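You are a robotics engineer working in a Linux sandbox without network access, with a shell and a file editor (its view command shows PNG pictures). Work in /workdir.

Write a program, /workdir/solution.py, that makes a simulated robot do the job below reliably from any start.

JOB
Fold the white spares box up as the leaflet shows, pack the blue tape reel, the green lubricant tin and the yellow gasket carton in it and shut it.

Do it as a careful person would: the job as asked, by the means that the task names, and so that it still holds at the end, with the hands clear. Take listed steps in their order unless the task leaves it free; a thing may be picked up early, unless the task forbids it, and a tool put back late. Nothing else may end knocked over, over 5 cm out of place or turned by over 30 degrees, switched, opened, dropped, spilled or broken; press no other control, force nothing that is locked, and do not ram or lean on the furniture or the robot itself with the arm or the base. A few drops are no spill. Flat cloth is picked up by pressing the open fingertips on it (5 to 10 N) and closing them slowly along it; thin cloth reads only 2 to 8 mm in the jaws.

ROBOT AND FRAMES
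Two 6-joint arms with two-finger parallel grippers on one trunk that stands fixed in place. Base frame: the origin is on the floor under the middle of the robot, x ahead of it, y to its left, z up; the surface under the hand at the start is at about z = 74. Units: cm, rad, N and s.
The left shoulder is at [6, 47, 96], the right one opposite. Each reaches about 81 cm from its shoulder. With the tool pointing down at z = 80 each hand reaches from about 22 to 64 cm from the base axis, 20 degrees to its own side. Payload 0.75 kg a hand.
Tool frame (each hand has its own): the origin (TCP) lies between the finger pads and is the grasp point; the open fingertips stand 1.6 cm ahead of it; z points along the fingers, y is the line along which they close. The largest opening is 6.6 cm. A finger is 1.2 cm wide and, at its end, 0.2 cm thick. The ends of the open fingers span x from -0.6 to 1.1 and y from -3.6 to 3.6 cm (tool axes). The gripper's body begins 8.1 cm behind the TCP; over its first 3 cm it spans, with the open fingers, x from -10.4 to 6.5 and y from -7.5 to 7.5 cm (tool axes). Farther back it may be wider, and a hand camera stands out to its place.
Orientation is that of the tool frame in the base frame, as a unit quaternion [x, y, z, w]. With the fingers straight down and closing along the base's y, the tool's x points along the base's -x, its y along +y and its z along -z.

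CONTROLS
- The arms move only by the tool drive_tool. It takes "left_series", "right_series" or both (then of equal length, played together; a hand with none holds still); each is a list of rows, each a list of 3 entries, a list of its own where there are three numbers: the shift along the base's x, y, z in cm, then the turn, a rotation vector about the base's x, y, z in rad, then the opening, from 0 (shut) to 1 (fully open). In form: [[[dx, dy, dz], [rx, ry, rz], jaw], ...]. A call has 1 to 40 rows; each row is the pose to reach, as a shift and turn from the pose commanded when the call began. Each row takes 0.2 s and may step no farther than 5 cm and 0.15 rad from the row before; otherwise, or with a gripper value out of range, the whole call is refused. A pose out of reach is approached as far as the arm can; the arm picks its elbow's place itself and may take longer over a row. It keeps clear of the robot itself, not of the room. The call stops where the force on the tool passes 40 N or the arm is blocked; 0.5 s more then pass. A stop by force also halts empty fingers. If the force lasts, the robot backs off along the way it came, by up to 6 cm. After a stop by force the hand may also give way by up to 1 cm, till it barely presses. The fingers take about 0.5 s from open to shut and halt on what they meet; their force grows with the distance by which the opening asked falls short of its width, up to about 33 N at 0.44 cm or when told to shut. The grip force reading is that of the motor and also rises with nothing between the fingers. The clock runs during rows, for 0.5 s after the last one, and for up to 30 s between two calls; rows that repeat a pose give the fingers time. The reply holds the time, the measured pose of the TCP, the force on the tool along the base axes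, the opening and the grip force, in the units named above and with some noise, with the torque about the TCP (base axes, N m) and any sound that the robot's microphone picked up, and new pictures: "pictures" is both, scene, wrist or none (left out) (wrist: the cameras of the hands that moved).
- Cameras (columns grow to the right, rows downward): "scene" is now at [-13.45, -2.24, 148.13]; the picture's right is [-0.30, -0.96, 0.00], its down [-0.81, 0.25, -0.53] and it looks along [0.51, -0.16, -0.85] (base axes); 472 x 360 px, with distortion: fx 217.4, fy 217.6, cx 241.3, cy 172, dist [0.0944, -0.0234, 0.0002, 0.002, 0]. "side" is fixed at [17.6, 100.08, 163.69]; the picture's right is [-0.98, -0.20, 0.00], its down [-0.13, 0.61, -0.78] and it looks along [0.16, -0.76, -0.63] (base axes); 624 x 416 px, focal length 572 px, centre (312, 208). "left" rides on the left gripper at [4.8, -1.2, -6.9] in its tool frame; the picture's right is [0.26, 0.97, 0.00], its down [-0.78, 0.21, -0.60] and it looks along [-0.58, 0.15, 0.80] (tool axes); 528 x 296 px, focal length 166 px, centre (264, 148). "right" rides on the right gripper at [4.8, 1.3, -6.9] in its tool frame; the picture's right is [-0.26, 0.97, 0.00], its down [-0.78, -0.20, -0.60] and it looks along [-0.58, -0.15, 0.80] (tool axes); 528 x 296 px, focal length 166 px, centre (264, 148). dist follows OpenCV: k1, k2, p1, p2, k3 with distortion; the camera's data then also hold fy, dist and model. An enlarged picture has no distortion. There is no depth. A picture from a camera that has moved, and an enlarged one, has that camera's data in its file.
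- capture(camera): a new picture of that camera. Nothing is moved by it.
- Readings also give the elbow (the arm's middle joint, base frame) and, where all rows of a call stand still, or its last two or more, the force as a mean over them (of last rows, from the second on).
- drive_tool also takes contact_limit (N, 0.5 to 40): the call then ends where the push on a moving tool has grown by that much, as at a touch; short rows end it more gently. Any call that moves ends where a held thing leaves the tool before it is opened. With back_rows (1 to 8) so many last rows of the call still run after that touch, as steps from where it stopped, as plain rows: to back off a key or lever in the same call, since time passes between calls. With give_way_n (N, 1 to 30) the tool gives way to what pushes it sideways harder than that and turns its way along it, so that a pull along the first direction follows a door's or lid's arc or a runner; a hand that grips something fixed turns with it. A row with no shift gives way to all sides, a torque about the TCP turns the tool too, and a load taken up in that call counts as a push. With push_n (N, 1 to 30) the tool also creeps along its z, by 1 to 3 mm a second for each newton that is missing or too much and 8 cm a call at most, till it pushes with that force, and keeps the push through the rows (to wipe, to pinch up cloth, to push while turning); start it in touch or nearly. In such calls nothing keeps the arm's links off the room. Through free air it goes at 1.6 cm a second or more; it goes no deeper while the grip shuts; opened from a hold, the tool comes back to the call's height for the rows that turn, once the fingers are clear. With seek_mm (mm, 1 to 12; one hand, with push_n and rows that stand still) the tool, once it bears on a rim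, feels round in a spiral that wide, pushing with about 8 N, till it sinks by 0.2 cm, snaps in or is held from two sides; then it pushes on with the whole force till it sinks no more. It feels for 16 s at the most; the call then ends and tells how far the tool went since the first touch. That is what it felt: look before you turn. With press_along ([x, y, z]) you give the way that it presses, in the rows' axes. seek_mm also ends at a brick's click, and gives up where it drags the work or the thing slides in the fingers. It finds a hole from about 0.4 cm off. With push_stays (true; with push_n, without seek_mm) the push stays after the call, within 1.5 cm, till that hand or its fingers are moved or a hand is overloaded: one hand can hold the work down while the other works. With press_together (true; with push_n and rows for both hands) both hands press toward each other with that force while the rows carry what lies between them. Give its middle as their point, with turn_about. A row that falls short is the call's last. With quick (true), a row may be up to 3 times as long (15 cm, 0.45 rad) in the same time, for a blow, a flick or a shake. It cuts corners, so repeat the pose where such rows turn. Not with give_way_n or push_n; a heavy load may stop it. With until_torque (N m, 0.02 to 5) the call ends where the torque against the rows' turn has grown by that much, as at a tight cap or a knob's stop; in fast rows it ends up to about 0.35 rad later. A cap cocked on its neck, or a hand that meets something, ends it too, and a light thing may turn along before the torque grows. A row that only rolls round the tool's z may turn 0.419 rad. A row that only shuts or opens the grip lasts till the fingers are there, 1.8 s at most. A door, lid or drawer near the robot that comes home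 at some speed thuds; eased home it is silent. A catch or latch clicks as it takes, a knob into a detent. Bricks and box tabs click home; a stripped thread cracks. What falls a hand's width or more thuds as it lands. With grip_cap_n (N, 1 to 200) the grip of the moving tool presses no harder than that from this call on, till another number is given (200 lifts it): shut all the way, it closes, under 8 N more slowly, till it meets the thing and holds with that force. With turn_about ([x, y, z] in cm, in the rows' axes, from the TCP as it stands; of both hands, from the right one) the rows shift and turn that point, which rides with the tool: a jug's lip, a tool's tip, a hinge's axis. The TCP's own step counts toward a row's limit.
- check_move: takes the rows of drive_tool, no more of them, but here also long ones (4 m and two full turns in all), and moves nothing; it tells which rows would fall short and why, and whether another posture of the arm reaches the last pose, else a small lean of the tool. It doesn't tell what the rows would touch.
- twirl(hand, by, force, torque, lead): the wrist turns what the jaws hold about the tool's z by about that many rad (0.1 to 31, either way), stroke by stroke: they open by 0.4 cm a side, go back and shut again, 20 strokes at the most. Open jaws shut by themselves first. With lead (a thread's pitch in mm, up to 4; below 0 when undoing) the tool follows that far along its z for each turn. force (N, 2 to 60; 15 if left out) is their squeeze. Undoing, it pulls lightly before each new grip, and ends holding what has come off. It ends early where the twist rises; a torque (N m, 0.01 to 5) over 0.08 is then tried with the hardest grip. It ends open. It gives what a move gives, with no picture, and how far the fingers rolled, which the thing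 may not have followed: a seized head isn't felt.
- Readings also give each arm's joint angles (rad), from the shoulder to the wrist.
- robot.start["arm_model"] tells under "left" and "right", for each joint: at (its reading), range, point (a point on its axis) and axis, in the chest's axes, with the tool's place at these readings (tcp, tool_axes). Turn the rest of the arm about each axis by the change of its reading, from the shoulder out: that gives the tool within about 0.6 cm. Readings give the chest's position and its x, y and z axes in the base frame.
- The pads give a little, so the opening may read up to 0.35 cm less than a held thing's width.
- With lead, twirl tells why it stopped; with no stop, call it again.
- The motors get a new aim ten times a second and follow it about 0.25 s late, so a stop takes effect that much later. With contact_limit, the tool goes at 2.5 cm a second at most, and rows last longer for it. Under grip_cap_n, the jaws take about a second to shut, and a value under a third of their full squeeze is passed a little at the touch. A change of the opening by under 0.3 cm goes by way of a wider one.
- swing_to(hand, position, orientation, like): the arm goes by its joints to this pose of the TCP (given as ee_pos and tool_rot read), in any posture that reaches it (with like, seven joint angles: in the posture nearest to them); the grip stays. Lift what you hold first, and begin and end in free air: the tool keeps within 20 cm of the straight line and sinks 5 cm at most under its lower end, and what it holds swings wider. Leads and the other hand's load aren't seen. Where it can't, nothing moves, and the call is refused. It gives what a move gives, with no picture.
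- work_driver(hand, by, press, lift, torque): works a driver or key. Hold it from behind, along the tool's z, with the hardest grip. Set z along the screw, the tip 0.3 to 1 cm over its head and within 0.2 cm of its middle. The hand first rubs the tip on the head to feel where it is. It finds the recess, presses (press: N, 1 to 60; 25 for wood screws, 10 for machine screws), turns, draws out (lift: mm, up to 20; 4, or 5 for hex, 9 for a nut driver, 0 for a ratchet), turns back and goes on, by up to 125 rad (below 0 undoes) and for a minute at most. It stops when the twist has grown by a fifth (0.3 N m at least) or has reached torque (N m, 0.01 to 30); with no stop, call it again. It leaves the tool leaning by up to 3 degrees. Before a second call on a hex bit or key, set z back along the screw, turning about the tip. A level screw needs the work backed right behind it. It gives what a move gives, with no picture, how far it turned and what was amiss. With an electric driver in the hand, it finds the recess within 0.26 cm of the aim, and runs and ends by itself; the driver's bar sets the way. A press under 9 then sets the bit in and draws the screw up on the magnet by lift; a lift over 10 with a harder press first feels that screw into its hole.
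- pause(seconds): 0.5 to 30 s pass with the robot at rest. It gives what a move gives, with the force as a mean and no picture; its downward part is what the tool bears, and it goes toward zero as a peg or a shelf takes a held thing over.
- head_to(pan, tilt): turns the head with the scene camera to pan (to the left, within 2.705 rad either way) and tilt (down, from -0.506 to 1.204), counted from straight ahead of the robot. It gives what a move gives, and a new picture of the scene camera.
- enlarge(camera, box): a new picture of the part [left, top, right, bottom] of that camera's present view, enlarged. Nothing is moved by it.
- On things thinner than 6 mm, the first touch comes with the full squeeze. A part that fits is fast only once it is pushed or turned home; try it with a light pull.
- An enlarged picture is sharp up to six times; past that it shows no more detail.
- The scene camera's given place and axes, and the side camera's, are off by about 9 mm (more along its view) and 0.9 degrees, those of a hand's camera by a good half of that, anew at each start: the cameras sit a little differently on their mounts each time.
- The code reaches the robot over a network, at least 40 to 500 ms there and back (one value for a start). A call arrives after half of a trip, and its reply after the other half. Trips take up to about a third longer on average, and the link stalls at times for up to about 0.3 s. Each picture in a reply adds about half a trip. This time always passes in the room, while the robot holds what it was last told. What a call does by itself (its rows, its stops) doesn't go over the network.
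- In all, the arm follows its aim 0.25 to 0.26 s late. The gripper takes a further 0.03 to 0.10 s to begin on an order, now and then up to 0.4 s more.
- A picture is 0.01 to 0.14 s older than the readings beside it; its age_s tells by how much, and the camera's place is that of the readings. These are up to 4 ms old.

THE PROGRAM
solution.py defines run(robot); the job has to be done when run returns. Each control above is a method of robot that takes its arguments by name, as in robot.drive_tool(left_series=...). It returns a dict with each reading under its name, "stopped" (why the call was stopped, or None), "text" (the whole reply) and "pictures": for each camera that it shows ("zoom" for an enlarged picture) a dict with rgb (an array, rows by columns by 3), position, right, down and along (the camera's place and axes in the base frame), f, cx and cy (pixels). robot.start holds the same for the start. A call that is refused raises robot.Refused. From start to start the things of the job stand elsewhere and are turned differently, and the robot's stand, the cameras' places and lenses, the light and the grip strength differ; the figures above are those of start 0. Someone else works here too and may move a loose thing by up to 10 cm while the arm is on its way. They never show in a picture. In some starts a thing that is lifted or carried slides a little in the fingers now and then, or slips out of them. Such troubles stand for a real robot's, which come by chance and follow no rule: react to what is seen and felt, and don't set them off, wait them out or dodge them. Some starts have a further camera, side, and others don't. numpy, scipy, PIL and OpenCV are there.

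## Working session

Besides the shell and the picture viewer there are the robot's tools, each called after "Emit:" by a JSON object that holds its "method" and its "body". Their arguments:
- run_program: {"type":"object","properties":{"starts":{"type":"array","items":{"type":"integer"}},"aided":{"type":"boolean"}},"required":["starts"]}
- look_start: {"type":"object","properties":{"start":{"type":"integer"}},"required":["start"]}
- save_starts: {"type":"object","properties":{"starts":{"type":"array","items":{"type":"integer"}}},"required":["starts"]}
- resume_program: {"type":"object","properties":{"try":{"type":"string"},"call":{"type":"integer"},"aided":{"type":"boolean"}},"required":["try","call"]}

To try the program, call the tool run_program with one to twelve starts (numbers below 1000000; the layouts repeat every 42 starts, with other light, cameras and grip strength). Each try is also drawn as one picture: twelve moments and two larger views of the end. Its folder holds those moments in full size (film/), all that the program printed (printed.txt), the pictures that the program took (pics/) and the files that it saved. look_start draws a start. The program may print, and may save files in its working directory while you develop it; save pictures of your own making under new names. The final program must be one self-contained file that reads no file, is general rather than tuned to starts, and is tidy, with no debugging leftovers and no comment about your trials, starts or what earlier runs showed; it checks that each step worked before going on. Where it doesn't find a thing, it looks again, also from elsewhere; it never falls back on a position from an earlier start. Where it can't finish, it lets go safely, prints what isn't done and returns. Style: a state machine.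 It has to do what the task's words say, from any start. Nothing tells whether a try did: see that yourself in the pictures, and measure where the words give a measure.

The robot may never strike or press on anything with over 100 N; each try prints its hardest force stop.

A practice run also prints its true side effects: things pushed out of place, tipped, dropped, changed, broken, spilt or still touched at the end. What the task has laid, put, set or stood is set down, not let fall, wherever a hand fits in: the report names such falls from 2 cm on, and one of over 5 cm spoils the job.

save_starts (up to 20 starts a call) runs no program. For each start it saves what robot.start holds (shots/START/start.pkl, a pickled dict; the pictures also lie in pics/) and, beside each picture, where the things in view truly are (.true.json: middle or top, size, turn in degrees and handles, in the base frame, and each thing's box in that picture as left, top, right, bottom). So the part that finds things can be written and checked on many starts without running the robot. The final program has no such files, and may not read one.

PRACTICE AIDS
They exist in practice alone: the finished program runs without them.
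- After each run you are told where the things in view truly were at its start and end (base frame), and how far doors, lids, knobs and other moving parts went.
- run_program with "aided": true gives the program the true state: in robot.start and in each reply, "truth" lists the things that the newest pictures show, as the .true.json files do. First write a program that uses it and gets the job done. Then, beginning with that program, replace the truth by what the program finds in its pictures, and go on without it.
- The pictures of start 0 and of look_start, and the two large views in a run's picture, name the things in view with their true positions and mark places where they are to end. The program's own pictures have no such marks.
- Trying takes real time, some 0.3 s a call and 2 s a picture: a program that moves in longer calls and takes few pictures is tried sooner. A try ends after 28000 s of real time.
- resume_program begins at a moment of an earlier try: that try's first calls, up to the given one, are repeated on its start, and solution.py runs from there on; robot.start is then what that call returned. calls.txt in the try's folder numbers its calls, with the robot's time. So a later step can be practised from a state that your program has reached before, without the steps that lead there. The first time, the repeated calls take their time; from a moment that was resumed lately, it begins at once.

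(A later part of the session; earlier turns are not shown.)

```bash
cd /workdir; ls; wc -l src/*.py; cat build.sh; cat src/head.py src/vision.py
```

```text
build.sh
cache
pics
runs
shots
solution.py
src
start0
tools
  216 src/arm.py
   42 src/base0.py
  172 src/calib.py
   72 src/dbg.py
   33 src/exp0.py
   35 src/find.py
   17 src/geom0.py
   44 src/head.py
   27 src/kin0.py
  424 src/steps.py
  293 src/vision.py
  175 src/work.py
 1550 total
#!/bin/bash
# build.sh [experiment file]
cd /workdir
cat src/head.py src/vision.py src/arm.py src/find.py src/calib.py src/work.py src/steps.py > solution.py
if [ -n "$1" ]; then cat src/dbg.py "$@" >> solution.py; fi
python3 -c "import ast;ast.parse(open('/workdir/solution.py').read())"
"""Folds the white spares box, packs three things in it and shuts it. Units: cm, degrees for creases, else rad."""
from functools import cache
from itertools import product

import cv2
import numpy as np
from scipy.spatial.transform import Rotation as Rot

TABLE = 74.0
HANDS = ('left', 'right')
TIP = np.array([0.3, 0.0, 1.6])      # the middle of the fingertips, from the TCP in tool axes
OPENING = 6.6


class Failed(Exception):
    """A step that could not be done."""


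def turn(rotvec):
    return cv2.Rodrigues(np.array(rotvec, float))[0]


def rotvec(R):
    return Rot.from_matrix(R).as_rotvec()


def unit(v):
    v = np.array(v, float)
    return v / np.linalg.norm(v)


def axes(z, x):
    """The tool's axes with the fingers along z and the hand camera's side toward x."""
    z = unit(z)
    x = unit(np.array(x, float) - z * np.dot(x, z))
    return np.c_[x, np.cross(z, x), z]


def lean(degrees, toward):
    """The direction that leans so far from straight down toward a level direction."""
    t = np.radians(degrees)
    return np.r_[unit(toward[:2]) * np.sin(t), -np.cos(t)]


# ---------------------------------------------------------------- the card model
# Box frame: origin on the table under the middle of the base, u to the right, v toward the lid, w up.
CARD = 0.28


def mirror(points):
    return [(-u, v) for u, v in points][::-1]


def both(points):
    return points + mirror(points)


_SIDE = [(9.15, -5.57), (13.52, -5.57), (13.52, 5.57), (9.15, 5.57)]
_EAR_B = [(9.42, 5.57), (13.37, 5.57), (13.37, 8.55), (12.32, 10.56), (9.42, 10.56)]
_EAR_F = [(9.42, -5.57), (9.42, -11.09), (12.32, -11.09), (13.37, -9.1), (13.37, -5.57)]
_WING = [(8.7, 10.8), (9.3, 10.9), (10.0, 11.3), (11.0, 12.45), (12.25, 14.6), (12.25, 18.92), (8.7, 20.27)]
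# name: (parent, a point of the crease, its axis, outline)
PANELS = {
    'base': (None, (0, 0), (1, 0), both([(9.15, -5.91), (9.15, 5.91)])),
    'sideR': ('base', (9.15, 0), (0, -1), _SIDE),
    'sideL': ('base', (-9.15, 0), (0, 1), mirror(_SIDE)),
    'earBR': ('sideR', (11, 5.57), (1, 0), _EAR_B),
    'earBL': ('sideL', (-11, 5.57), (1, 0), mirror(_EAR_B)),
    'earFR': ('sideR', (11, -5.57), (-1, 0), _EAR_F),
    'earFL': ('sideL', (-11, -5.57), (-1, 0), mirror(_EAR_F)),
    'front': ('base', (0, -5.91), (-1, 0), both([(9.3, -10.22), (9.3, -5.91)])),
    'top': ('front', (0, -10.22), (-1, 0), both([(8.9, -10.88), (8.9, -10.22)])),
    'inner': ('top', (0, -10.88), (-1, 0), both([(8.7, -14.92), (8.9, -10.88)])),
    'back': ('base', (0, 5.91), (1, 0), both([(9.15, 5.91), (9.15, 10.22)])),
    'lid': ('back', (0, 10.22), (1, 0), both([(8.8, 10.22), (8.8, 21.0)])),
    'wingR': ('lid', (8.7, 15), (0, -1), _WING),
    'wingL': ('lid', (-8.7, 15), (0, 1), mirror(_WING)),
    'flap': ('lid', (0, 21.0), (1, 0), both([(8.2, 21.0), (7.1, 24.45)])),
}
NAMES = list(PANELS)
HINGES = NAMES[1:]


def lineage(name):
    return [] if name == 'base' else lineage(PANELS[name][0]) + [name]


def panel_frames(angles):
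    """For each panel the turn and shift that carry its flat points to the folded box; 'tilt' tips it over its back crease."""
    R, pivot = turn([-np.radians(angles.get('tilt', 0.0)), 0, 0]), np.array([*PANELS['back'][1], CARD / 2])
    frames = {'base': (R, pivot - R @ pivot)}
    for name in HINGES:
        parent, point, axis, _ = PANELS[name]
        R0, t0 = frames[parent]
        pivot = np.array([*point, CARD / 2])
        R = turn(np.array([*axis, 0.0]) * np.radians(angles.get(name, 0.0)))
        frames[name] = (R0 @ R, t0 + R0 @ (pivot - R @ pivot))
    return frames


def folded(angles, name, u, v, w=CARD / 2):
    R, t = panel_frames(angles)[name]
    return R @ np.array([u, v, w]) + t


def _outline_samples(spacing=0.5):
    rows = []
    for k, name in enumerate(NAMES):
        poly = np.array(PANELS[name][3], float)
        for a, b in zip(poly, np.roll(poly, -1, 0)):
            length = np.linalg.norm(b - a)
            n = int(length / spacing)
            for s in (np.arange(n) + 0.5) / max(n, 1):
                p, d = a + s * (b - a), (b - a) / length
                if name == 'inner' and p[1] < -14.9 and 3.1 < abs(p[0]) < 6.9:
                    if not 3.7 < abs(p[0]) < 6.3:
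                        continue
                    p = p - [0, 0.33]
                rows.append([k, *p, *d])
    return np.array(rows)


def _half_planes(name):
    poly = cv2.convexHull(np.array(PANELS[name][3], np.float32))[:, 0].astype(float)
    d = np.roll(poly, -1, 0) - poly
    normal = np.c_[d[:, 1], -d[:, 0]] / np.linalg.norm(d, axis=1)[:, None]
    return normal, np.sum(normal * poly, 1)


SAMPLES = _outline_samples()
HALF_PLANES = [_half_planes(name) for name in NAMES]
MOVED_BY = np.array([[h in lineage(name) for h in HINGES] for name in NAMES])


def ray_hits(frames, eye, points):
    """Per point and panel, where the ray from the eye meets it (1 is at the point); inf where it misses."""
    out = np.full((len(points), len(NAMES)), np.inf)
    for k, name in enumerate(NAMES):
        R, t = frames[name]
        e, d = R.T @ (eye - t), (points - eye) @ R
        s = (CARD / 2 - e[2]) / np.where(np.abs(d[:, 2]) < 1e-9, 1e-9, d[:, 2])
        normal, offset = HALF_PLANES[k]
        inside = np.all((e[:2] + s[:, None] * d[:, :2]) @ normal.T < offset + 0.05, 1) & (s > 0)
        out[inside, k] = s[inside]
    return out


# ---------------------------------------------------------------- cameras
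class View:
    """A picture with its camera. A fit may move the camera about `pivot`, as far as `slack` (cm, rad) allows."""

    def __init__(self, pic, slack=(1e-3, 1e-5), pivot=None):
        self.rgb = np.asarray(pic['rgb'])
        self.R = Rot.from_matrix(np.c_[pic['right'], pic['down'], pic['along']]).as_matrix()
        self.eye = np.array(pic['position'], float)
        self.f = np.array([pic['f'], pic.get('fy', pic['f'])])
        self.c = np.array([pic['cx'], pic['cy']]) - 0.5
        self.dist = pic.get('dist')
        self.slack = slack
        self.pivot = self.eye.copy() if pivot is None else np.array(pivot, float)
        self.twist = np.zeros(6)
        log = np.log(self.rgb.astype(np.float32) + 6)
        self.light = cv2.GaussianBlur((log[..., 1] + log[..., 2]) / 2, (0, 0), 0.7)
        self.brown = cv2.GaussianBlur(log[..., 0] - log[..., 2], (0, 0), 1.0)
        self.white = np.percentile(self.light[::2, ::2], 97)
        self.tint = np.median(self.brown[self.light > self.white - 0.35])
        robot = ((self.light < self.white - 1.0) & (self.brown < self.tint + 0.2)).astype(np.uint8)
        robot = cv2.morphologyEx(robot, cv2.MORPH_OPEN, np.ones((7, 7), np.uint8))
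        self.hidden = cv2.dilate(robot, np.ones((5, 5), np.uint8)).astype(np.float32)

    def pose(self):
        R = turn(self.twist[3:])
        return R @ self.R, self.pivot + self.twist[:3] + R @ (self.eye - self.pivot)

    def project(self, points):
        R, eye = self.pose()
        d = (np.asarray(points, float) - eye) @ R
        z = np.maximum(d[..., 2], 1e-3)
        x, y = d[..., 0] / z, d[..., 1] / z
        if self.dist is not None:
            k1, k2, p1, p2, k3 = self.dist
            r = np.minimum(x * x + y * y, 3.0)
            g = 1 + r * (k1 + r * (k2 + r * k3))
            x, y = x * g + 2 * p1 * x * y + p2 * (r + 2 * x * x), y * g + p1 * (r + 2 * y * y) + 2 * p2 * x * y
        return np.stack([x, y], -1) * self.f + self.c

    def sample(self, image, px):
        px = px.astype(np.float32)
        return cv2.remap(image, px[..., 0], px[..., 1], cv2.INTER_LINEAR, borderMode=cv2.BORDER_REPLICATE)

    def inside(self, px, margin=2):
        h, w = self.rgb.shape[:2]
        return (px[..., 0] > margin) & (px[..., 0] < w - 1 - margin) & (px[..., 1] > margin) & (px[..., 1] < h - 1 - margin)


class Box:
    """Where the box is (R, origin) and how far each crease is folded (degrees)."""

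    def __init__(self, origin, yaw, angles=None):
        self.origin = np.array(origin, float)
        self.R = turn([0, 0, yaw])
        self.angles = dict.fromkeys(HINGES + ['tilt'], 0.0)
        self.angles.update(angles or {})

    def copy(self):
        other = Box(self.origin, 0, self.angles)
        other.R = self.R.copy()
        return other

    @property
    def yaw(self):
        return np.arctan2(self.R[1, 0], self.R[0, 0])

    def world(self, p):
        return np.asarray(p, float) @ self.R.T + self.origin

    def local(self, p):
        return (np.asarray(p, float) - self.origin) @ self.R

    def outline(self, **angles):
        """Points along all edges and creases, in the base frame."""
        frames = panel_frames({**self.angles, **angles})
        points = SAMPLES[::2]
        R, t = (np.array([frames[n][i] for n in NAMES])[points[:, 0].astype(int)] for i in (0, 1))
        return self.world(np.einsum('nij,nj->ni', R, np.c_[points[:, 1:3], np.full(len(points), CARD / 2)]) + t)


def visible_edges(box, view):
    """The outline points that the view shows: panel, place, pixel, outward pixel normal, and whether table lies beyond."""
    frames = panel_frames(box.angles)
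    eye = box.local(view.pose()[1])
    k = SAMPLES[:, 0].astype(int)
    R = np.array([frames[n][0] for n in NAMES])[k]
    t = np.array([frames[n][1] for n in NAMES])[k]
    mid = np.einsum('nij,nj->ni', R, np.c_[SAMPLES[:, 1:3], np.full(len(k), CARD / 2)]) + t
    along = np.einsum('nij,nj->ni', R[:, :, :2], SAMPLES[:, 3:5])
    ray = eye - mid
    ray /= np.linalg.norm(ray, axis=1)[:, None]
    facing = np.sum(R[:, :, 2] * ray, 1)
    point = mid + R[:, :, 2] * (np.sign(facing) * CARD / 2)[:, None]
    out = np.cross(along, ray) * np.sign(facing)[:, None]
    out /= np.linalg.norm(out, axis=1)[:, None] + 1e-9
    rows = np.arange(len(k))
    span = np.linalg.norm(eye - mid, axis=1)
    hits = ray_hits(frames, eye, mid - 0.1 * out)
    hits[rows, k] = np.inf
    seen = (hits.min(1) > 1 - 0.12 / span) & (np.abs(facing) > 0.15)
    beyond = (ray_hits(frames, eye, mid + 0.45 * out).min(1) - 1) * span
    near = (ray_hits(frames, eye, mid + 0.15 * out).min(1) - 1) * span
    table = np.isinf(beyond) & np.isinf(near)
    seen &= table | (np.minimum(beyond, near) > 1.2)
    world = box.world(point)
    px = view.project(world)
    normal = view.project(box.world(point + 0.05 * out)) - px
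    tangent = view.project(box.world(point + 0.05 * along)) - px
    tangent /= np.linalg.norm(tangent, axis=1)[:, None] + 1e-9
    normal -= tangent * np.sum(normal * tangent, 1)[:, None]
    normal /= np.linalg.norm(normal, axis=1)[:, None] + 1e-9
    seen &= view.inside(px) & ((world - view.pose()[1]) @ view.pose()[0][:, 2] > 2)
    seen &= view.sample(view.hidden, px[None])[0] < 0.5
    return k[seen], world[seen], px[seen], normal[seen], table[seen]


def edge_scores(view, px, normal, table, steps):
    """How much each step along the normal looks like the card's edge (0 to 1)."""
    pad = 4
    s = np.arange(steps[0] - pad, steps[-1] + pad + 1)
    line = px[:, None] + s[None, :, None] * normal[:, None]
    light, brown = view.sample(view.light, line), view.sample(view.brown, line)
    n = len(steps)

    def at(a, d):
        return a[:, pad + d:pad + d + n]

    drop = at(light, -1) - at(light, 1)
    wide = at(light, -3) - at(light, 3)
    browner = np.maximum(at(brown, 3), at(brown, 4)) - at(brown, -3)
    on_table = np.clip(wide / 0.4, 0, 1) * np.clip((browner - 0.08) / 0.15, 0, 1) * np.clip(drop / 0.3, 0, 1)
    pale = np.minimum(at(light, -4), at(light, 4)) > view.white - 0.95
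    on_card = 0.6 * np.clip((np.abs(drop) - 0.02) / 0.1, 0, 1) * pale * (np.abs(browner) < 0.25)
    strength = np.where(table[:, None], drop, np.abs(drop))
    left, right = np.roll(strength, 1, 1), np.roll(strength, -1, 1)
    peak = (strength >= left) & (strength > right)
    peak[:, [0, -1]] = False
    shift = np.clip(0.5 * (left - right) / np.minimum(left + right - 2 * strength, -1e-6), -0.5, 0.5)
    score = np.where(table[:, None], on_table, on_card) * peak * view.inside(line[:, pad:pad + n])
    return score, steps + shift


def fit(box, views, pose_slack=(1e-3, 1e-3, 1e-3, 1e-5, 1e-5, 1e-5), angle_slack=None, reach=1.5, rounds=14):
    """Moves the box, its creases and the cameras till the model's edges lie on those in the pictures.

    Returns the share of the edge points that found an edge, their number, and the covariance of the unknowns."""
    free = list(angle_slack or {})
    nb = 6 + len(free)
    sigma = np.concatenate([pose_slack, np.radians([angle_slack[h] for h in free])]
                           + [np.repeat(v.slack, 3) if len(v.slack) == 2 else v.slack for v in views])
    x = np.concatenate([np.zeros(nb)] + [v.twist for v in views])
    columns = [HINGES.index(h) for h in free]
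    for step in range(rounds):
        width = max(reach * 0.68 ** step, 0.03)
        H, g = np.diag(1 / sigma ** 2), -x / sigma ** 2
        frames = panel_frames(box.angles)
        found = total = 0
        for i, view in enumerate(views):
            k, world, px, normal, table = visible_edges(box, view)
            if len(k) == 0:
                continue
            grad = np.stack([np.sum((view.project(world + 0.01 * e) - px) * normal, 1) for e in np.eye(3)], 1) / 0.01
            spread = np.maximum(width * np.linalg.norm(grad, axis=1), 0.7)
            far = int(min(3 * spread.max(), 70)) + 2
            score, offset = edge_scores(view, px, normal, table, np.arange(-far, far + 1))
            like = score * np.exp(-0.5 * (offset / spread[:, None]) ** 2)
            mass = like.sum(1)
            residual = (like * offset).sum(1) / (mass + 1e-9)
            weight = mass / (mass + 0.15) / (spread ** 2 + 0.5) * 0.4
            J = np.zeros((len(k), len(x)))
            J[:, :3], J[:, 3:6] = grad, np.cross(world - box.origin, grad)
            for j, h in enumerate(free):
                R, t = frames[h]
                pivot, axis = box.world(R @ [*PANELS[h][1], CARD / 2] + t), box.R @ R @ [*PANELS[h][2], 0]
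                J[:, 6 + j] = np.cross(world - pivot, grad) @ axis * MOVED_BY[k, columns[j]]
            c = nb + 6 * i
            J[:, c:c + 3], J[:, c + 3:c + 6] = -grad, -np.cross(world - view.pivot - view.twist[:3], grad)
            H += J.T @ (J * weight[:, None])
            g += J.T @ (weight * residual)
            found += np.sum(mass > 0.2)
            total += len(k)
        d = np.linalg.solve(H, g)
        x += d
        box.origin = box.origin + d[:3]
        box.R = turn(d[3:6]) @ box.R
        for j, h in enumerate(free):
            box.angles[h] += np.degrees(d[6 + j])
        for i, view in enumerate(views):
            view.twist = x[nb + 6 * i:nb + 6 * i + 6].copy()
    return found / max(total, 1), found, np.linalg.inv(H)
```

```bash
cd /workdir; cat src/steps.py
```

```text
# ---------------------------------------------------------------- the folds
PIN_FORCE, PINCH_FORCE, HOLD_FORCE = 24.0, 14.0, 20.0
CREASE_STIFFNESS = 0.035        # N cm for each degree of spring and each cm of crease


def spring(angle, rest=0.0):
    """By how many degrees a crease springs back from this angle."""
    return float(np.clip(angle - rest, 0, 7.6 + 0.39 * angle))


class Flap:
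    """A panel to fold: the middle of its crease, the way out from there, its length and width, and its parent's normal."""

    def __init__(self, name, crease, out, length, width, up=UP):
        self.name, self.out, self.length, self.width, self.up = name, out, length, width, up
        self.crease, self.along = np.array([*crease, CARD / 2][:3]), np.cross(up, out)

    def normal(self, angle):
        """The way in which its outer face is pushed to fold it."""
        return self.up * np.cos(np.radians(angle)) - self.out * np.sin(np.radians(angle))

    def face(self, angle, radius, offset=0.0, off=0.0):
        """A point of its outer face, or `off` that face."""
        return self.crease + offset * self.along + radius * self.normal(angle - 90) - (CARD / 2 + off) * self.normal(angle)

    def angle_at(self, point, off=0.0):
        """The angle at which the point lies so far off its outer face."""
        x, y = (point - self.crease) @ self.out, (point - self.crease) @ self.up
        return (np.degrees(np.arctan2(y, x) + np.arcsin(min((CARD / 2 + off) / np.hypot(x, y), 1))) + 90) % 360 - 90

    def push(self, angle, rest, radius):
        return self.normal(angle) * spring(angle, rest) * CREASE_STIFFNESS * self.width / radius


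SIDES = [Flap('sideL', (-9.15, 0), -U, 4.37, 11.1), Flap('sideR', (9.15, 0), U, 4.37, 11.1)]
WINGS = [Flap('wingL', (-8.7, 16.7), -U, 3.55, 9.5), Flap('wingR', (8.7, 16.7), U, 3.55, 9.5)]
FRONT = Flap('inner', (0, -10.86), -V, 4.06, 17.6)
TUCK = Flap('flap', (0, 21.0), V, 3.45, 16.4)


def on_front(wall, top, inner, radius):
    """A point of the inner panel's outer face, with the front's three creases at these angles."""
    return folded({'front': wall, 'top': top, 'inner': inner}, 'inner', 0, -10.88 - radius, 0)


def pressing(slope, force):
    return force * FRONT.normal(slope)


class Job(Bench):
    def approach(self, arm, pose, width, back, near=0.9):
        """Brings the hand from afar to a pose, by way of the one `back`."""
        self.travel(arm, arm.posture(*self.pose(*back)), width)
        self.go(arm, (pose[0] + near * unit(back[0] - pose[0]), pose[1]), step=2)
        self.rig.settle(arm)
        self.go(arm, pose)

    def lift(self, flap, offsets=(0, 2, -2)):
        """Bends a flap that lies flat up a little: one finger pins the card, the other grips the flap's edge and rises."""
        opening, pinch = min(flap.length + 1.9, OPENING), np.clip(3.8 * flap.width / flap.length, 14, 18)
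        tilt, top = -np.degrees(0.38 / opening), 34
        options = []
        for offset in offsets:
            pin = flap.crease + offset * flap.along - (opening - flap.length - 0.6) * flap.out + CARD / 2 * UP
            for arm, side, sway in product((self.left, self.right), (1, -1), (0, 7, -7)):
                first, last = (finger_at(pin, straddle(flap.out, t, side, sway), -side, w) for t, w in ((tilt, opening), (top, opening - 1)))
                options.append((0.1 * abs(offset) + 0.2 * abs(sway), arm, [raised(first, 6), first, last], (pin, side, sway)))
        cost, arm, poses, (pin, side, sway), _ = self.only(self.rank(options, self.box.outline()), 'lift the ' + flap.name)
        print('   lift', flap.name, arm.hand, round(cost, 1), pin, side, sway)

        def pivot(moves, asked, **options):
            return self.trace(arm, [finger_at(pin, straddle(flap.out, t, side, sway), -side, w) for t, w in moves], asked, **options)

        self.park(self.other(arm))
        self.approach(arm, poses[1], opening, poses[0])
        self.bear(arm, -PIN_FORCE * UP); self.log(arm)
        for _ in range(4):
            drop = (self.tip(arm, -side) - self.tip(arm, side))[2]
            if 0.26 < drop < 0.36:
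                break
            tilt += np.clip((drop - 0.31) * 14, -2.5, 2.5)
            pivot([(tilt, opening)], opening)
        self.log(arm); self.rig.grip(arm, 0, hold=0, grip_cap_n=pinch); self.log(arm)
        pin[:2] = self.tip(arm, -side)[:2]
        arm.pushing = -side
        for tilt, less in ((10, 0), (22, 2), (top, 6)):
            arm.push = self.box.R @ ((less - PIN_FORCE) * UP - (pinch - 12) * (1 - less / 4) * flap.out)
            pivot([(tilt, arm.width - 0.05)], 0, step=0.6); self.log(arm); self.peek(flap.crease, 8)
            if arm.width < flap.length - 0.6:
                break
        self.rig.anchor(arm)
        pin[:2] = self.tip(arm, -side)[:2]
        pivot([(tilt, w) for w in np.linspace(arm.width, OPENING, 4)[1:]], np.linspace(arm.width, OPENING, 4)[1:], pushes=-4 * UP)
        self.leave(arm)

    def only(self, ranked, what):
        if not ranked:
            raise Failed(f'no hand can reach to {what}')
        return ranked[0]

    def pair(self, options, width, holds_of, card, what, together=None):
        """The best way to work with one hand while the other one holds the card down on one of the places."""
        holds, solved, best = {}, {}, (TOO_DEAR,)
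        for cost, arm, poses, choice, path in self.rank(options, card, 6):
            other, order = self.other(arm), poses[:together]
            if other not in holds:
                holds[other] = holds_of(other, card)
            for number, (hold_cost, hold, opening, finger) in enumerate(holds[other]):
                if cost + hold_cost > best[0]:
                    break
                least = 2.0 - 0.5 * np.log(best[0] - cost - hold_cost)
                tight = next((i for i, pose in enumerate(order) if hand_gap(pose, width, hold[1], opening) < least), None)
                if tight is not None:
                    order.insert(0, order.pop(tight))
                    continue
                if (other, number) not in solved:
                    solved[other, number] = self.arm_cost(other, hold)
                more, postures = solved[other, number]
                if cost + hold_cost + more < best[0]:
                    gap = min(self.arm_gap(arm, q, width, postures[1], opening) for q in path[:together])
                    total = cost + hold_cost + more + np.exp((2.0 - gap) / 0.5)
                    if total < best[0]:
                        best = (total, arm, poses, choice, (hold, opening, finger), cost, hold_cost + more, gap)
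        if len(best) == 1:
            raise Failed(f'the two hands cannot reach to {what}')
        print('   pair', what, best[1].hand, np.round([best[0], *best[5:]], 1), np.round(best[3], 2), 'hold', best[4][0][1][0], best[4][0][1][1][:, 2], best[4][1])
        return best[1:5]

    def holds_on(self, places):
        return lambda arm, card: self.holds(arm, places, card)

    def holds(self, arm, places, card):
        """The ways to set both fingertips down side by side around one of the places: (cost, poses, opening)."""
        options, standing = [], card[card[:, 2] > self.box.origin[2] + 0.9]
        for cost, place in places:
            reach = self.box.R.T @ unit((self.box.world(place) - arm.points[0]) * [1, 1, 0])
            for slant, swing, side in product((10, 22, 32, 42), np.linspace(-1.2, 1.2, 7), (1, -1)):
                toward = turn(UP * swing) @ reach
                pose = (place + 0.15 * UP, axes(lean(slant, toward), side * toward))
                for width in (5.0, 3.0, 1.0):
                    if block_gap(standing, self.pose(*pose), finger_blocks(width)) > 0.6:
                        options.append((cost + (slant / 45) ** 2 + 0.4 * (5 - width) + self.hand_cost([pose], card),
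                                        [back_off(raised(pose, 3), 4), pose], width, 0))
                        break
        return sorted(options, key=lambda o: o[0])

    def hold(self, arm, poses, width, finger, against):
        """Presses the card onto the table, and a little against the way in which it will be pushed."""
        self.approach(arm, poses[1], width, poses[0])
        self.bear(arm, -HOLD_FORCE * UP - against, finger)

    def sweep(self, arm, flap, end, R, radius, offset=0.0, finger=0, width=OPENING, stride=16):
        """Pushes a panel round its crease, each stride from where the fingertip has got to; returns the angle reached."""
        def off(angle):
            return 0.0 if finger else 0.55 * abs(flap.normal(angle) @ R[:, 0]) + 0.2 * abs(flap.normal(angle) @ R[:, 1])

        rest, arm.pushing = self.box.angles[flap.name], finger
        angle = flap.angle_at(self.tip(arm, finger))
        for _ in range(20):
            angle = flap.angle_at(self.tip(arm, finger), off(angle))
            print(f'[{angle:.0f} r{np.linalg.norm(np.cross(self.tip(arm, finger) - flap.crease, flap.along)):.1f}]', end='')
            if angle > end - 3:
                break
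            aim = min(angle + stride, end + 2)
            self.rig.anchor(arm)
            if self.trace(arm, [finger_at(flap.face(aim, radius, offset, off(aim)), R, finger, width)], width, flap.push(aim, rest, radius)):
                break
        self.rig.take(self.robot.pause(seconds=6)); self.log(arm); self.peek(flap.crease)
        self.rig.anchor(arm)
        back = [finger_at(flap.face(a, radius, offset, off(a)), R, finger, width) for a in np.linspace(angle, 0.5 * angle, 5)[1:]]
        self.trace(arm, back, pushes=np.outer([0.5, 0.2, 0, 0], flap.push(angle, rest, radius)), step=1.5)
        return angle

    def fold(self, flap, angle, places, width=OPENING, offsets=(0, 2, -2)):
        """Scoops a lifted flap up with one finger and pushes it over to this angle."""
        start, slant, radius = self.box.angles[flap.name], 45, flap.length - 1.1

        def stroke(offset, side, swing):
            R = straddle(flap.out, -slant, side, 0, swing)
            points = [flap.face(a, flap.length, offset) + 1.1 * R[:, 2] for a in np.linspace(min(start, 90 - slant), 90 - slant, 4)]
            points[0][2] = max(points[0][2], 0.3)
            entry = np.r_[(flap.face(min(start, 90 - slant), flap.length, offset) + flap.out)[:2], points[0][2]]
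            return ([finger_at(p, R, side) for p in [entry + 5 * UP, entry] + points]
                    + [finger_at(flap.face(a, radius, offset), R, side, width) for a in (90, angle)])

        options = [(0.1 * abs(offset) + (swing / 20) ** 2, arm, [stroke(offset, side, swing)[i] for i in (0, 1, 5, 6, 7)], (offset, side, swing))
                   for offset, arm, side, swing in product(offsets, (self.left, self.right), (1, -1), (0, 15, -15, 30, -30))]
        card = np.vstack([self.box.outline(**{flap.name: a}) for a in (start, 90, angle)])
        arm, _, (offset, side, swing), hold = self.pair(options, width, self.holds_on(places), card, 'fold the ' + flap.name)
        other, poses = self.other(arm), stroke(offset, side, swing)
        self.park(arm)
        self.hold(other, *hold, -3 * flap.out)
        self.approach(arm, poses[1], OPENING, poses[0])
        arm.pushing = side
        self.trace(arm, poses[2:6], pushes=np.array([flap.push(a, start, radius) for a in np.linspace(start, 90 - slant, 4)]))
        self.sweep(arm, flap, angle, poses[0][1], radius, offset, side, width)
        self.leave(arm)
        self.leave(other)

    def fold_on_lid(self, flap):
        """Folds a wing or the tuck flap flat onto the lid, which lies on the table."""
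        inward, along = ((5, 7, 9), (-3, 0, 3)) if flap is TUCK else ((5, 8, 11), (-2, 1))
        places = [(0.1 * abs(d - 6), flap.crease - d * flap.out + a * flap.along + CARD / 2 * UP) for d in inward for a in along]
        self.fold(flap, 174, places, offsets=(0, 2, -2) if flap is TUCK else (0,))

    def fold_ear(self, name, angle):
        """Grips an ear of a standing side from above and twists it round its crease."""
        su, sv = (1 if name[-1] == 'R' else -1), (1 if name[-2] == 'B' else -1)
        side, start = PANELS[name][0], self.box.angles[name]

        def grasp(wall, ear, finger, tilt):
            F, t = panel_frames({side: wall, name: ear})[name]
            z = F @ [-su * np.cos(tilt), np.sin(tilt), 0]
            return F @ [su * 11.5, sv * (9.45 - 0.25 * sv), CARD / 2] + t, np.c_[np.cross(finger * F[:, 2], z), finger * F[:, 2], z]

        def stroke(wall, finger, tilt, count):
            first = grasp(self.box.angles[side], start, finger, tilt)
            return [back_off(first, 5), first] + [grasp(wall, a, finger, tilt) for a in np.linspace(start, angle, count + 1)[1:]]

        options = [(4 * tilt ** 2 + abs(wall - 88) / 8, arm, stroke(wall, finger, tilt, 4), (wall, finger, tilt))
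                   for arm, wall, finger, tilt in product((self.left, self.right), (76, 82, 88), (1, -1), (0, 0.25, -0.25))]
        places = [(0.03 * (6 + su * u), np.array([u, v, CARD])) for u in (-su * 5, -su * 2.5, 0) for v in (-3, 0, 3)]
        arm, _, choice, hold = self.pair(options, 2.5, self.holds_on(places), self.box.outline(), 'fold the ' + name)
        other, poses = self.other(arm), stroke(*choice, 12)
        self.park(arm)
        self.hold(other, *hold, 0 * U)
        self.approach(arm, poses[1], 2.5, poses[0], near=3)
        self.rig.grip(arm, 0, grip_cap_n=200)
        for part in (poses[2:6], poses[6:10], poses[10:]):
            self.rig.anchor(arm)
            self.trace(arm, part)
        self.rig.take(self.robot.pause(seconds=4)); self.peek()
        self.rig.anchor(arm)
        self.trace(arm, poses[-2:7:-1] + [grasp(self.box.angles[side], angle / 2, *choice[1:])], step=1.5)
        self.rig.grip(arm, 2.0)
        self.leave(arm)
        self.leave(other)

    def stroke(self, out, stops, holds, offsets, what, keys, sways=(0, 8, -8, 16, -16), last=None):
        """Leads one hand through stops in the plane across a crease, while the other one holds the card."""
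        def pose(stop, offset, side, sway):
            finger, place, slant, width, _ = stop
            return finger_at(place + offset * np.cross(UP, out), straddle(out, -slant, side, sway), finger * side, width)

        options = [(0.1 * abs(offset) + (sway / 15) ** 2, arm, [pose(stops[i], offset, side, sway) for i in (0, 1, *keys, -1)], (offset, side, sway))
                   for offset, arm, side, sway in product(offsets, (self.left, self.right), (1, -1), sways)]
        arm, poses, choice, hold = self.pair(options, stops[keys[-1]][3], holds, self.box.outline(), what, -1)
        other, side = self.other(arm), choice[1]
        self.park(arm)
        self.hold(other, *hold, -3 * out)
        was = self.tip(other, hold[2])
        self.approach(arm, poses[1], stops[1][3], poses[0])
        self.rig.grip(arm, stops[1][3], grip_cap_n=200)
        for stop in stops[2:last]:
            self.box.origin[:2] += (self.box.R @ (self.tip(other, hold[2]) - was))[:2]
            self.rig.anchor(arm)
            arm.pushing = stop[0] * side
            self.trace(arm, [pose(stop, *choice)], stop[3], stop[4])
            print(np.array(stop[1][1:]).round(1), self.tip(arm, -side)[1:].round(1), self.tip(arm, side)[1:].round(1), (self.box.R.T @ arm.force).round(), end=''); self.peek((0, -6, 3), 12)
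        return arm, lambda stop: pose(stop, *choice)

    def crease_front(self):
        """Scoops the front wall up against a finger of the holding hand and bends its inner panel over."""
        def holds(arm, card):
            options = []
            for u, tilt, side, sway in product((0, 1.2, -1.2), (30, 36, 42), (1, -1), (0, 10, -10, 20, -20)):
                pose = finger_at(np.array([u, -5.25, CARD + 0.1]), straddle(-V, tilt, side, sway), -side, 2.8)
                options.append((0.1 * abs(tilt - 36) + (sway / 15) ** 2 + self.hand_cost([pose], card), [back_off(raised(pose, 3), 4), pose], 2.8, -side))
            return sorted(options, key=lambda o: o[0])

        edge = folded(self.box.angles, 'inner', 0, -14.92, 0)
        low = edge * [1, 1, 0] + max(0.45, edge[2] - 1.2) * UP
        stops = [(1, place, 45, OPENING, 0 * V) for place in (low - V + 6 * UP, low - V, low + 0.9 * V)]
        stops += [(1, on_front(wall, top, 20, radius), 45, width, pressing(wall + top + 20, force))
                  for wall, top, radius, width, force in ((5, 5, 2.7, OPENING, 1), (20, 10, 1.8, OPENING, 2), (42, 12, 1.0, 4.8, 3), (45, 30, 1.1, 4.8, 6),
                                                          (45, 50, 1.3, 4.8, 6), (45, 68, 1.6, 4.8, 5))]
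        stops += [(1, on_front(30, 25, 15, 2.7), 45, OPENING, 0 * V)]
        arm, _ = self.stroke(-V, stops, holds, (4, -4, 5.5, -5.5), 'crease the front wall', (5, 8))
        self.leave(arm)
        self.leave(self.other(arm))

    def roll(self):
        """Pushes the front wall up, rolls its inner panel over the ears and pinches the two together."""
        def on_wall(angle, radius):
            return folded({'front': angle}, 'front', 0, -5.91 - radius, 0)

        wall = self.box.angles['front']
        low = on_wall(wall, 3.4) * [1, 1, 0] + max(0.4, on_wall(wall, 3.4)[2] - 0.5) * UP
        entry = low - 3 * V
        stops = [(1, place, 45, OPENING, 0 * V) for place in (entry + 6 * UP - 3 * V, entry, low)]
        stops += [(1, on_wall(angle, 3.3), 45, OPENING, pressing(angle, 2)) for angle in (max(wall, 35), 60, 84)]
        stops += [(1, on_wall(45, 3.0), 45, OPENING, 0 * V), (1, np.array([0, -17.5, 2.0]), 45, OPENING, 0 * V)]
        top, inner = self.box.angles['top'], self.box.angles['inner']
        first = on_front(46, top, inner, 2.6)
        stops += [(-1, first - 2 * V, 50, 4.2, 0 * V), (-1, first, 50, 4.2, V)]
        stops += [(-1, on_front(*angles, 2.6), 50, 4.2, pressing(sum(angles), 3)) for angles in ((58, 38, 20), (70, 48, 28))]
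        for angles, radius, height, down in (((80, 60, 35), 2.6, 2.6, 3), ((84, 85, 35), 2.8, 2.2, 4), ((87, 95, 48), 3.2, 1.8, 5)):
            place = on_front(*angles, radius)
            span = place - on_wall(angles[0], height)
            stops.append((-1, place, max(10, np.degrees(np.arctan2(span[2], span[1]))), np.linalg.norm(span), np.array([0, 0.5, -down])))
        stops += [(-1, np.array([0, v, w]), slant, width, -down * UP) for v, w, slant, width, down in
                  ((-3.4, 1.45, 0, 2.65, 3), (-3.5, 1.2, -18, 3.5, 3), (-5.1, 1.6, -18, 1.9, 6))]
        places = [(0.6 * v + 0.3 * abs(u + 3), np.array([u, v, CARD])) for u in (-3, -1.5, 0) for v in (1, 2.2, 3.4)]
        arm, pose = self.stroke(-V, stops, self.holds_on(places), (-3,), 'roll the front wall', (5, 14, 12), (0, -6, 6), 15)
        self.rig.anchor(arm)
        self.rig.follow(arm, [arm.goal], push=np.zeros(3))
        self.leave(self.other(arm), 10)
        for stop in stops[15:17]:
            self.rig.anchor(arm)
            self.trace(arm, [pose(stop)], stop[3], stop[4], hold=1); self.log(arm); self.peek((0, -6, 3), 12)
        self.bear(arm, -6 * UP)
        self.rig.grip(arm, 0, hold=12, grip_cap_n=200); self.log(arm); self.peek((0, -6, 3), 12)
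        self.rig.anchor(arm)
        self.bear(arm, -15 * UP, hold=2)
        clicks = self.rig.clicks
        for force in (14, 9, 6):
            self.rig.grip(arm, 0, hold=3, grip_cap_n=force); self.log(arm); self.peek((0, -6, 3), 12)
            if self.rig.clicks > clicks:
                break
        self.rig.anchor(arm)
        self.rig.follow(arm, [arm.goal], push=np.zeros(3), width=OPENING, hold=2)
        self.leave(arm)

    def wall_grasps(self):
        """The ways to grip a standing wall over its top edge: (cost, pose with the tray flat on the table)."""
        for (name, su), v, finger, tilt in product((('sideL', -1), ('sideR', 1)), (2.5, 0, -2), (1, -1), (0, 0.3, -0.3, 0.55, -0.55)):
            if self.box.angles[name] > 55:
                F, t = panel_frames({name: self.box.angles[name]})[name]
                z = F @ [-su * np.cos(tilt), np.sin(tilt), 0]
                yield (0.15 * abs(v - 2.5) + 2 * tilt ** 2,
                       (F @ [su * 11.2, v, CARD / 2] + t, np.c_[np.cross(finger * F[:, 2], z), finger * F[:, 2], z]))
        if self.box.angles['front'] > 85:
            for u, finger, sway in product((0, 4, -4), (1, -1), (0, 15, -15, 30, -30)):
                yield 0.1 * abs(u) + (sway / 25) ** 2, (np.array([u, -5.58, 2.0]), straddle(V, 0, finger, sway))

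    def held_at(self, grasp, place, yaw, tilt, ahead=0.0, height=0.0):
        """Where a grasp on the tray is with the box at this place, turn and tilt; the hand may tilt `ahead` of it."""
        F, t = panel_frames({'tilt': tilt})['base']
        there = Box([*place, self.box.origin[2] + height], yaw)
        return self.box.local(there.world(F @ grasp[0] + t)), self.box.R.T @ there.R @ turn(-U * np.radians(tilt + ahead)) @ grasp[1]

    def take_wall(self, ways, what, grasps=None):
        """Grips a wall so that the box can be led along one of the ways: (cost, [(place, turn, tilt), ...])."""
        now = (self.box.origin[:2], self.box.yaw, self.box.angles['tilt'])
        options = [(cost + more, arm, [back_off(self.held_at(grasp, *now), 5)] + [self.held_at(grasp, *state) for state in [now] + way], (grasp, way))
                   for (cost, grasp), arm, (more, way) in product(grasps or self.wall_grasps(), (self.left, self.right), ways)]
        cost, arm, poses, (grasp, way), _ = self.only(self.rank(options, np.zeros((1, 3))), what)
        print('   ', what, arm.hand, round(cost, 1), grasp[0], grasp[1][:, 2], way[-1])
        self.park(self.other(arm))
        self.approach(arm, poses[1], 3.0, poses[0], near=3)
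        self.rig.grip(arm, 0, grip_cap_n=200)
        return arm, grasp, way

    def let_go(self, arm, grasp, tilt):
        """Takes the box's place from the hand that holds it, and leaves it."""
        self.rig.settle(arm, 0.2, 2); self.log(arm)
        F, t = panel_frames({'tilt': tilt})['base']
        across = arm.R @ grasp[1].T @ U
        self.box.R = turn(UP * np.arctan2(across[1], across[0]))
        self.box.origin[:2] = (arm.tip - self.box.R @ (F @ grasp[0] + t))[:2]
        self.box.angles['tilt'] = tilt
        self.rig.grip(arm, 4.0)
        self.rig.move(arm, (arm.tip - 4.5 * arm.R[:, 2], None), step=2, push=np.zeros(3))

    def carry(self, place, yaw, tilt=None):
        """Takes the box by a wall and slides it toward this place, turn and tilt, as far as one grip allows."""
        was = np.r_[self.box.origin[:2], self.box.yaw, self.box.angles['tilt']]
        change = np.r_[place, yaw, was[3] if tilt is None else tilt] - was
        change[2] = (change[2] + np.pi) % (2 * np.pi) - np.pi

        def state(part):
            at = was + part * change
            return at[:2], at[2], was[3] + min(1.0, 2 * part) * change[3]

        arm, grasp, way = self.take_wall([(12 * (1 - part), [state(part / 2), state(part)]) for part in (1, 0.75, 0.5)], 'carry the box')
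        part = np.linalg.norm(np.r_[way[-1][0], way[-1][1]] - was[:3]) / max(np.linalg.norm(change[:3]), 1e-6) or 1.0
        self.go(arm, *[self.held_at(grasp, *state(p), height=0.5) for p in np.linspace(0, part, 9)], self.held_at(grasp, *way[-1]), step=1.5)
        self.let_go(arm, grasp, way[-1][2])

    def raise_back(self, spot, after):
        """Tips the tray over its back crease till the back wall is square to it; the box then rests on its lid."""
        grasps = [g for g in self.wall_grasps() if g[1][0][1] < -5]
        way = [(*spot, 0), (*spot, 43, 17), (*spot, 70, 20), (*spot, 92, -2), (*spot, 50), (*after, 50)]
        arm, grasp, _ = self.take_wall([(0, way)], 'tip the box', grasps)
        self.go(arm, self.held_at(grasp, *spot, 0, height=0.3), step=1.5)
        for tilt, ahead, down, on in ((18, 12, 0, 0), (38, 20, 1, 0), (58, 28, 3, 0), (72, 18, 9, 2), (86, 4, 10, 2)):
            self.rig.anchor(arm)
            self.go(arm, self.held_at(grasp, *spot, tilt, ahead), push=turn(UP * spot[1]) @ (on * V - down * UP), step=1.5)
            self.log(arm); self.peek((0, 8, 4))
        for _ in range(5):
            if arm.width < 1.0:
                break
            self.rig.anchor(arm)
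            self.rig.move(arm, (arm.tip + turn(UP * spot[1]) @ V, self.pose(*self.held_at(grasp, *spot, 90))[1])); self.log(arm); self.peek((0, 8, 4))
        self.rig.take(self.robot.pause(seconds=4))
        self.rig.anchor(arm)
        self.go(arm, self.held_at(grasp, *spot, 75, 8), push=np.zeros(3), step=1.5)
        self.go(arm, self.held_at(grasp, *spot, 50), self.held_at(grasp, *after, 50), step=1.5)
        self.box.angles['back'] = 50
        self.let_go(arm, grasp, 50)

    def drag(self, to):
        """Slides the blank, pressing on its base, so that its middle comes to this place."""
        way = self.box.R.T @ np.r_[to - self.box.origin[:2], 0]
        options = []
        for arm, u, slant, roll in product((self.left, self.right), (0, 4, -4), (0, 12, 24), np.radians(np.arange(0, 360, 45))):
            place = np.array([u, 3, CARD + 0.1])
            reach = self.box.R.T @ unit((self.box.world(place) - arm.points[0]) * [1, 1, 0])
            pose = (place, axes(lean(slant, reach), turn(UP * roll) @ reach))
            options.append((0.3 * abs(u) + (slant / 20) ** 2, arm, [raised(pose, 6), pose, (place + way, pose[1])], None))
        _, arm, poses, _, _ = self.only(self.rank(options, self.box.outline()), 'slide the blank')
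        self.park(self.other(arm))
        self.approach(arm, poses[1], 0, poses[0])
        self.rig.bear(arm, -12 * UP); self.log(arm)
        way = self.box.R @ way
        goal = arm.tip + way
        for _ in range(20):
            left = (goal - arm.tip) * [1, 1, 0]
            if left @ unit(way) < 0.8:
                break
            self.rig.move(arm, (arm.tip + left * min(1, 4 / np.linalg.norm(left)), None), step=0.8, push=3 * unit(way) - 12 * UP)
        self.leave(arm)
```

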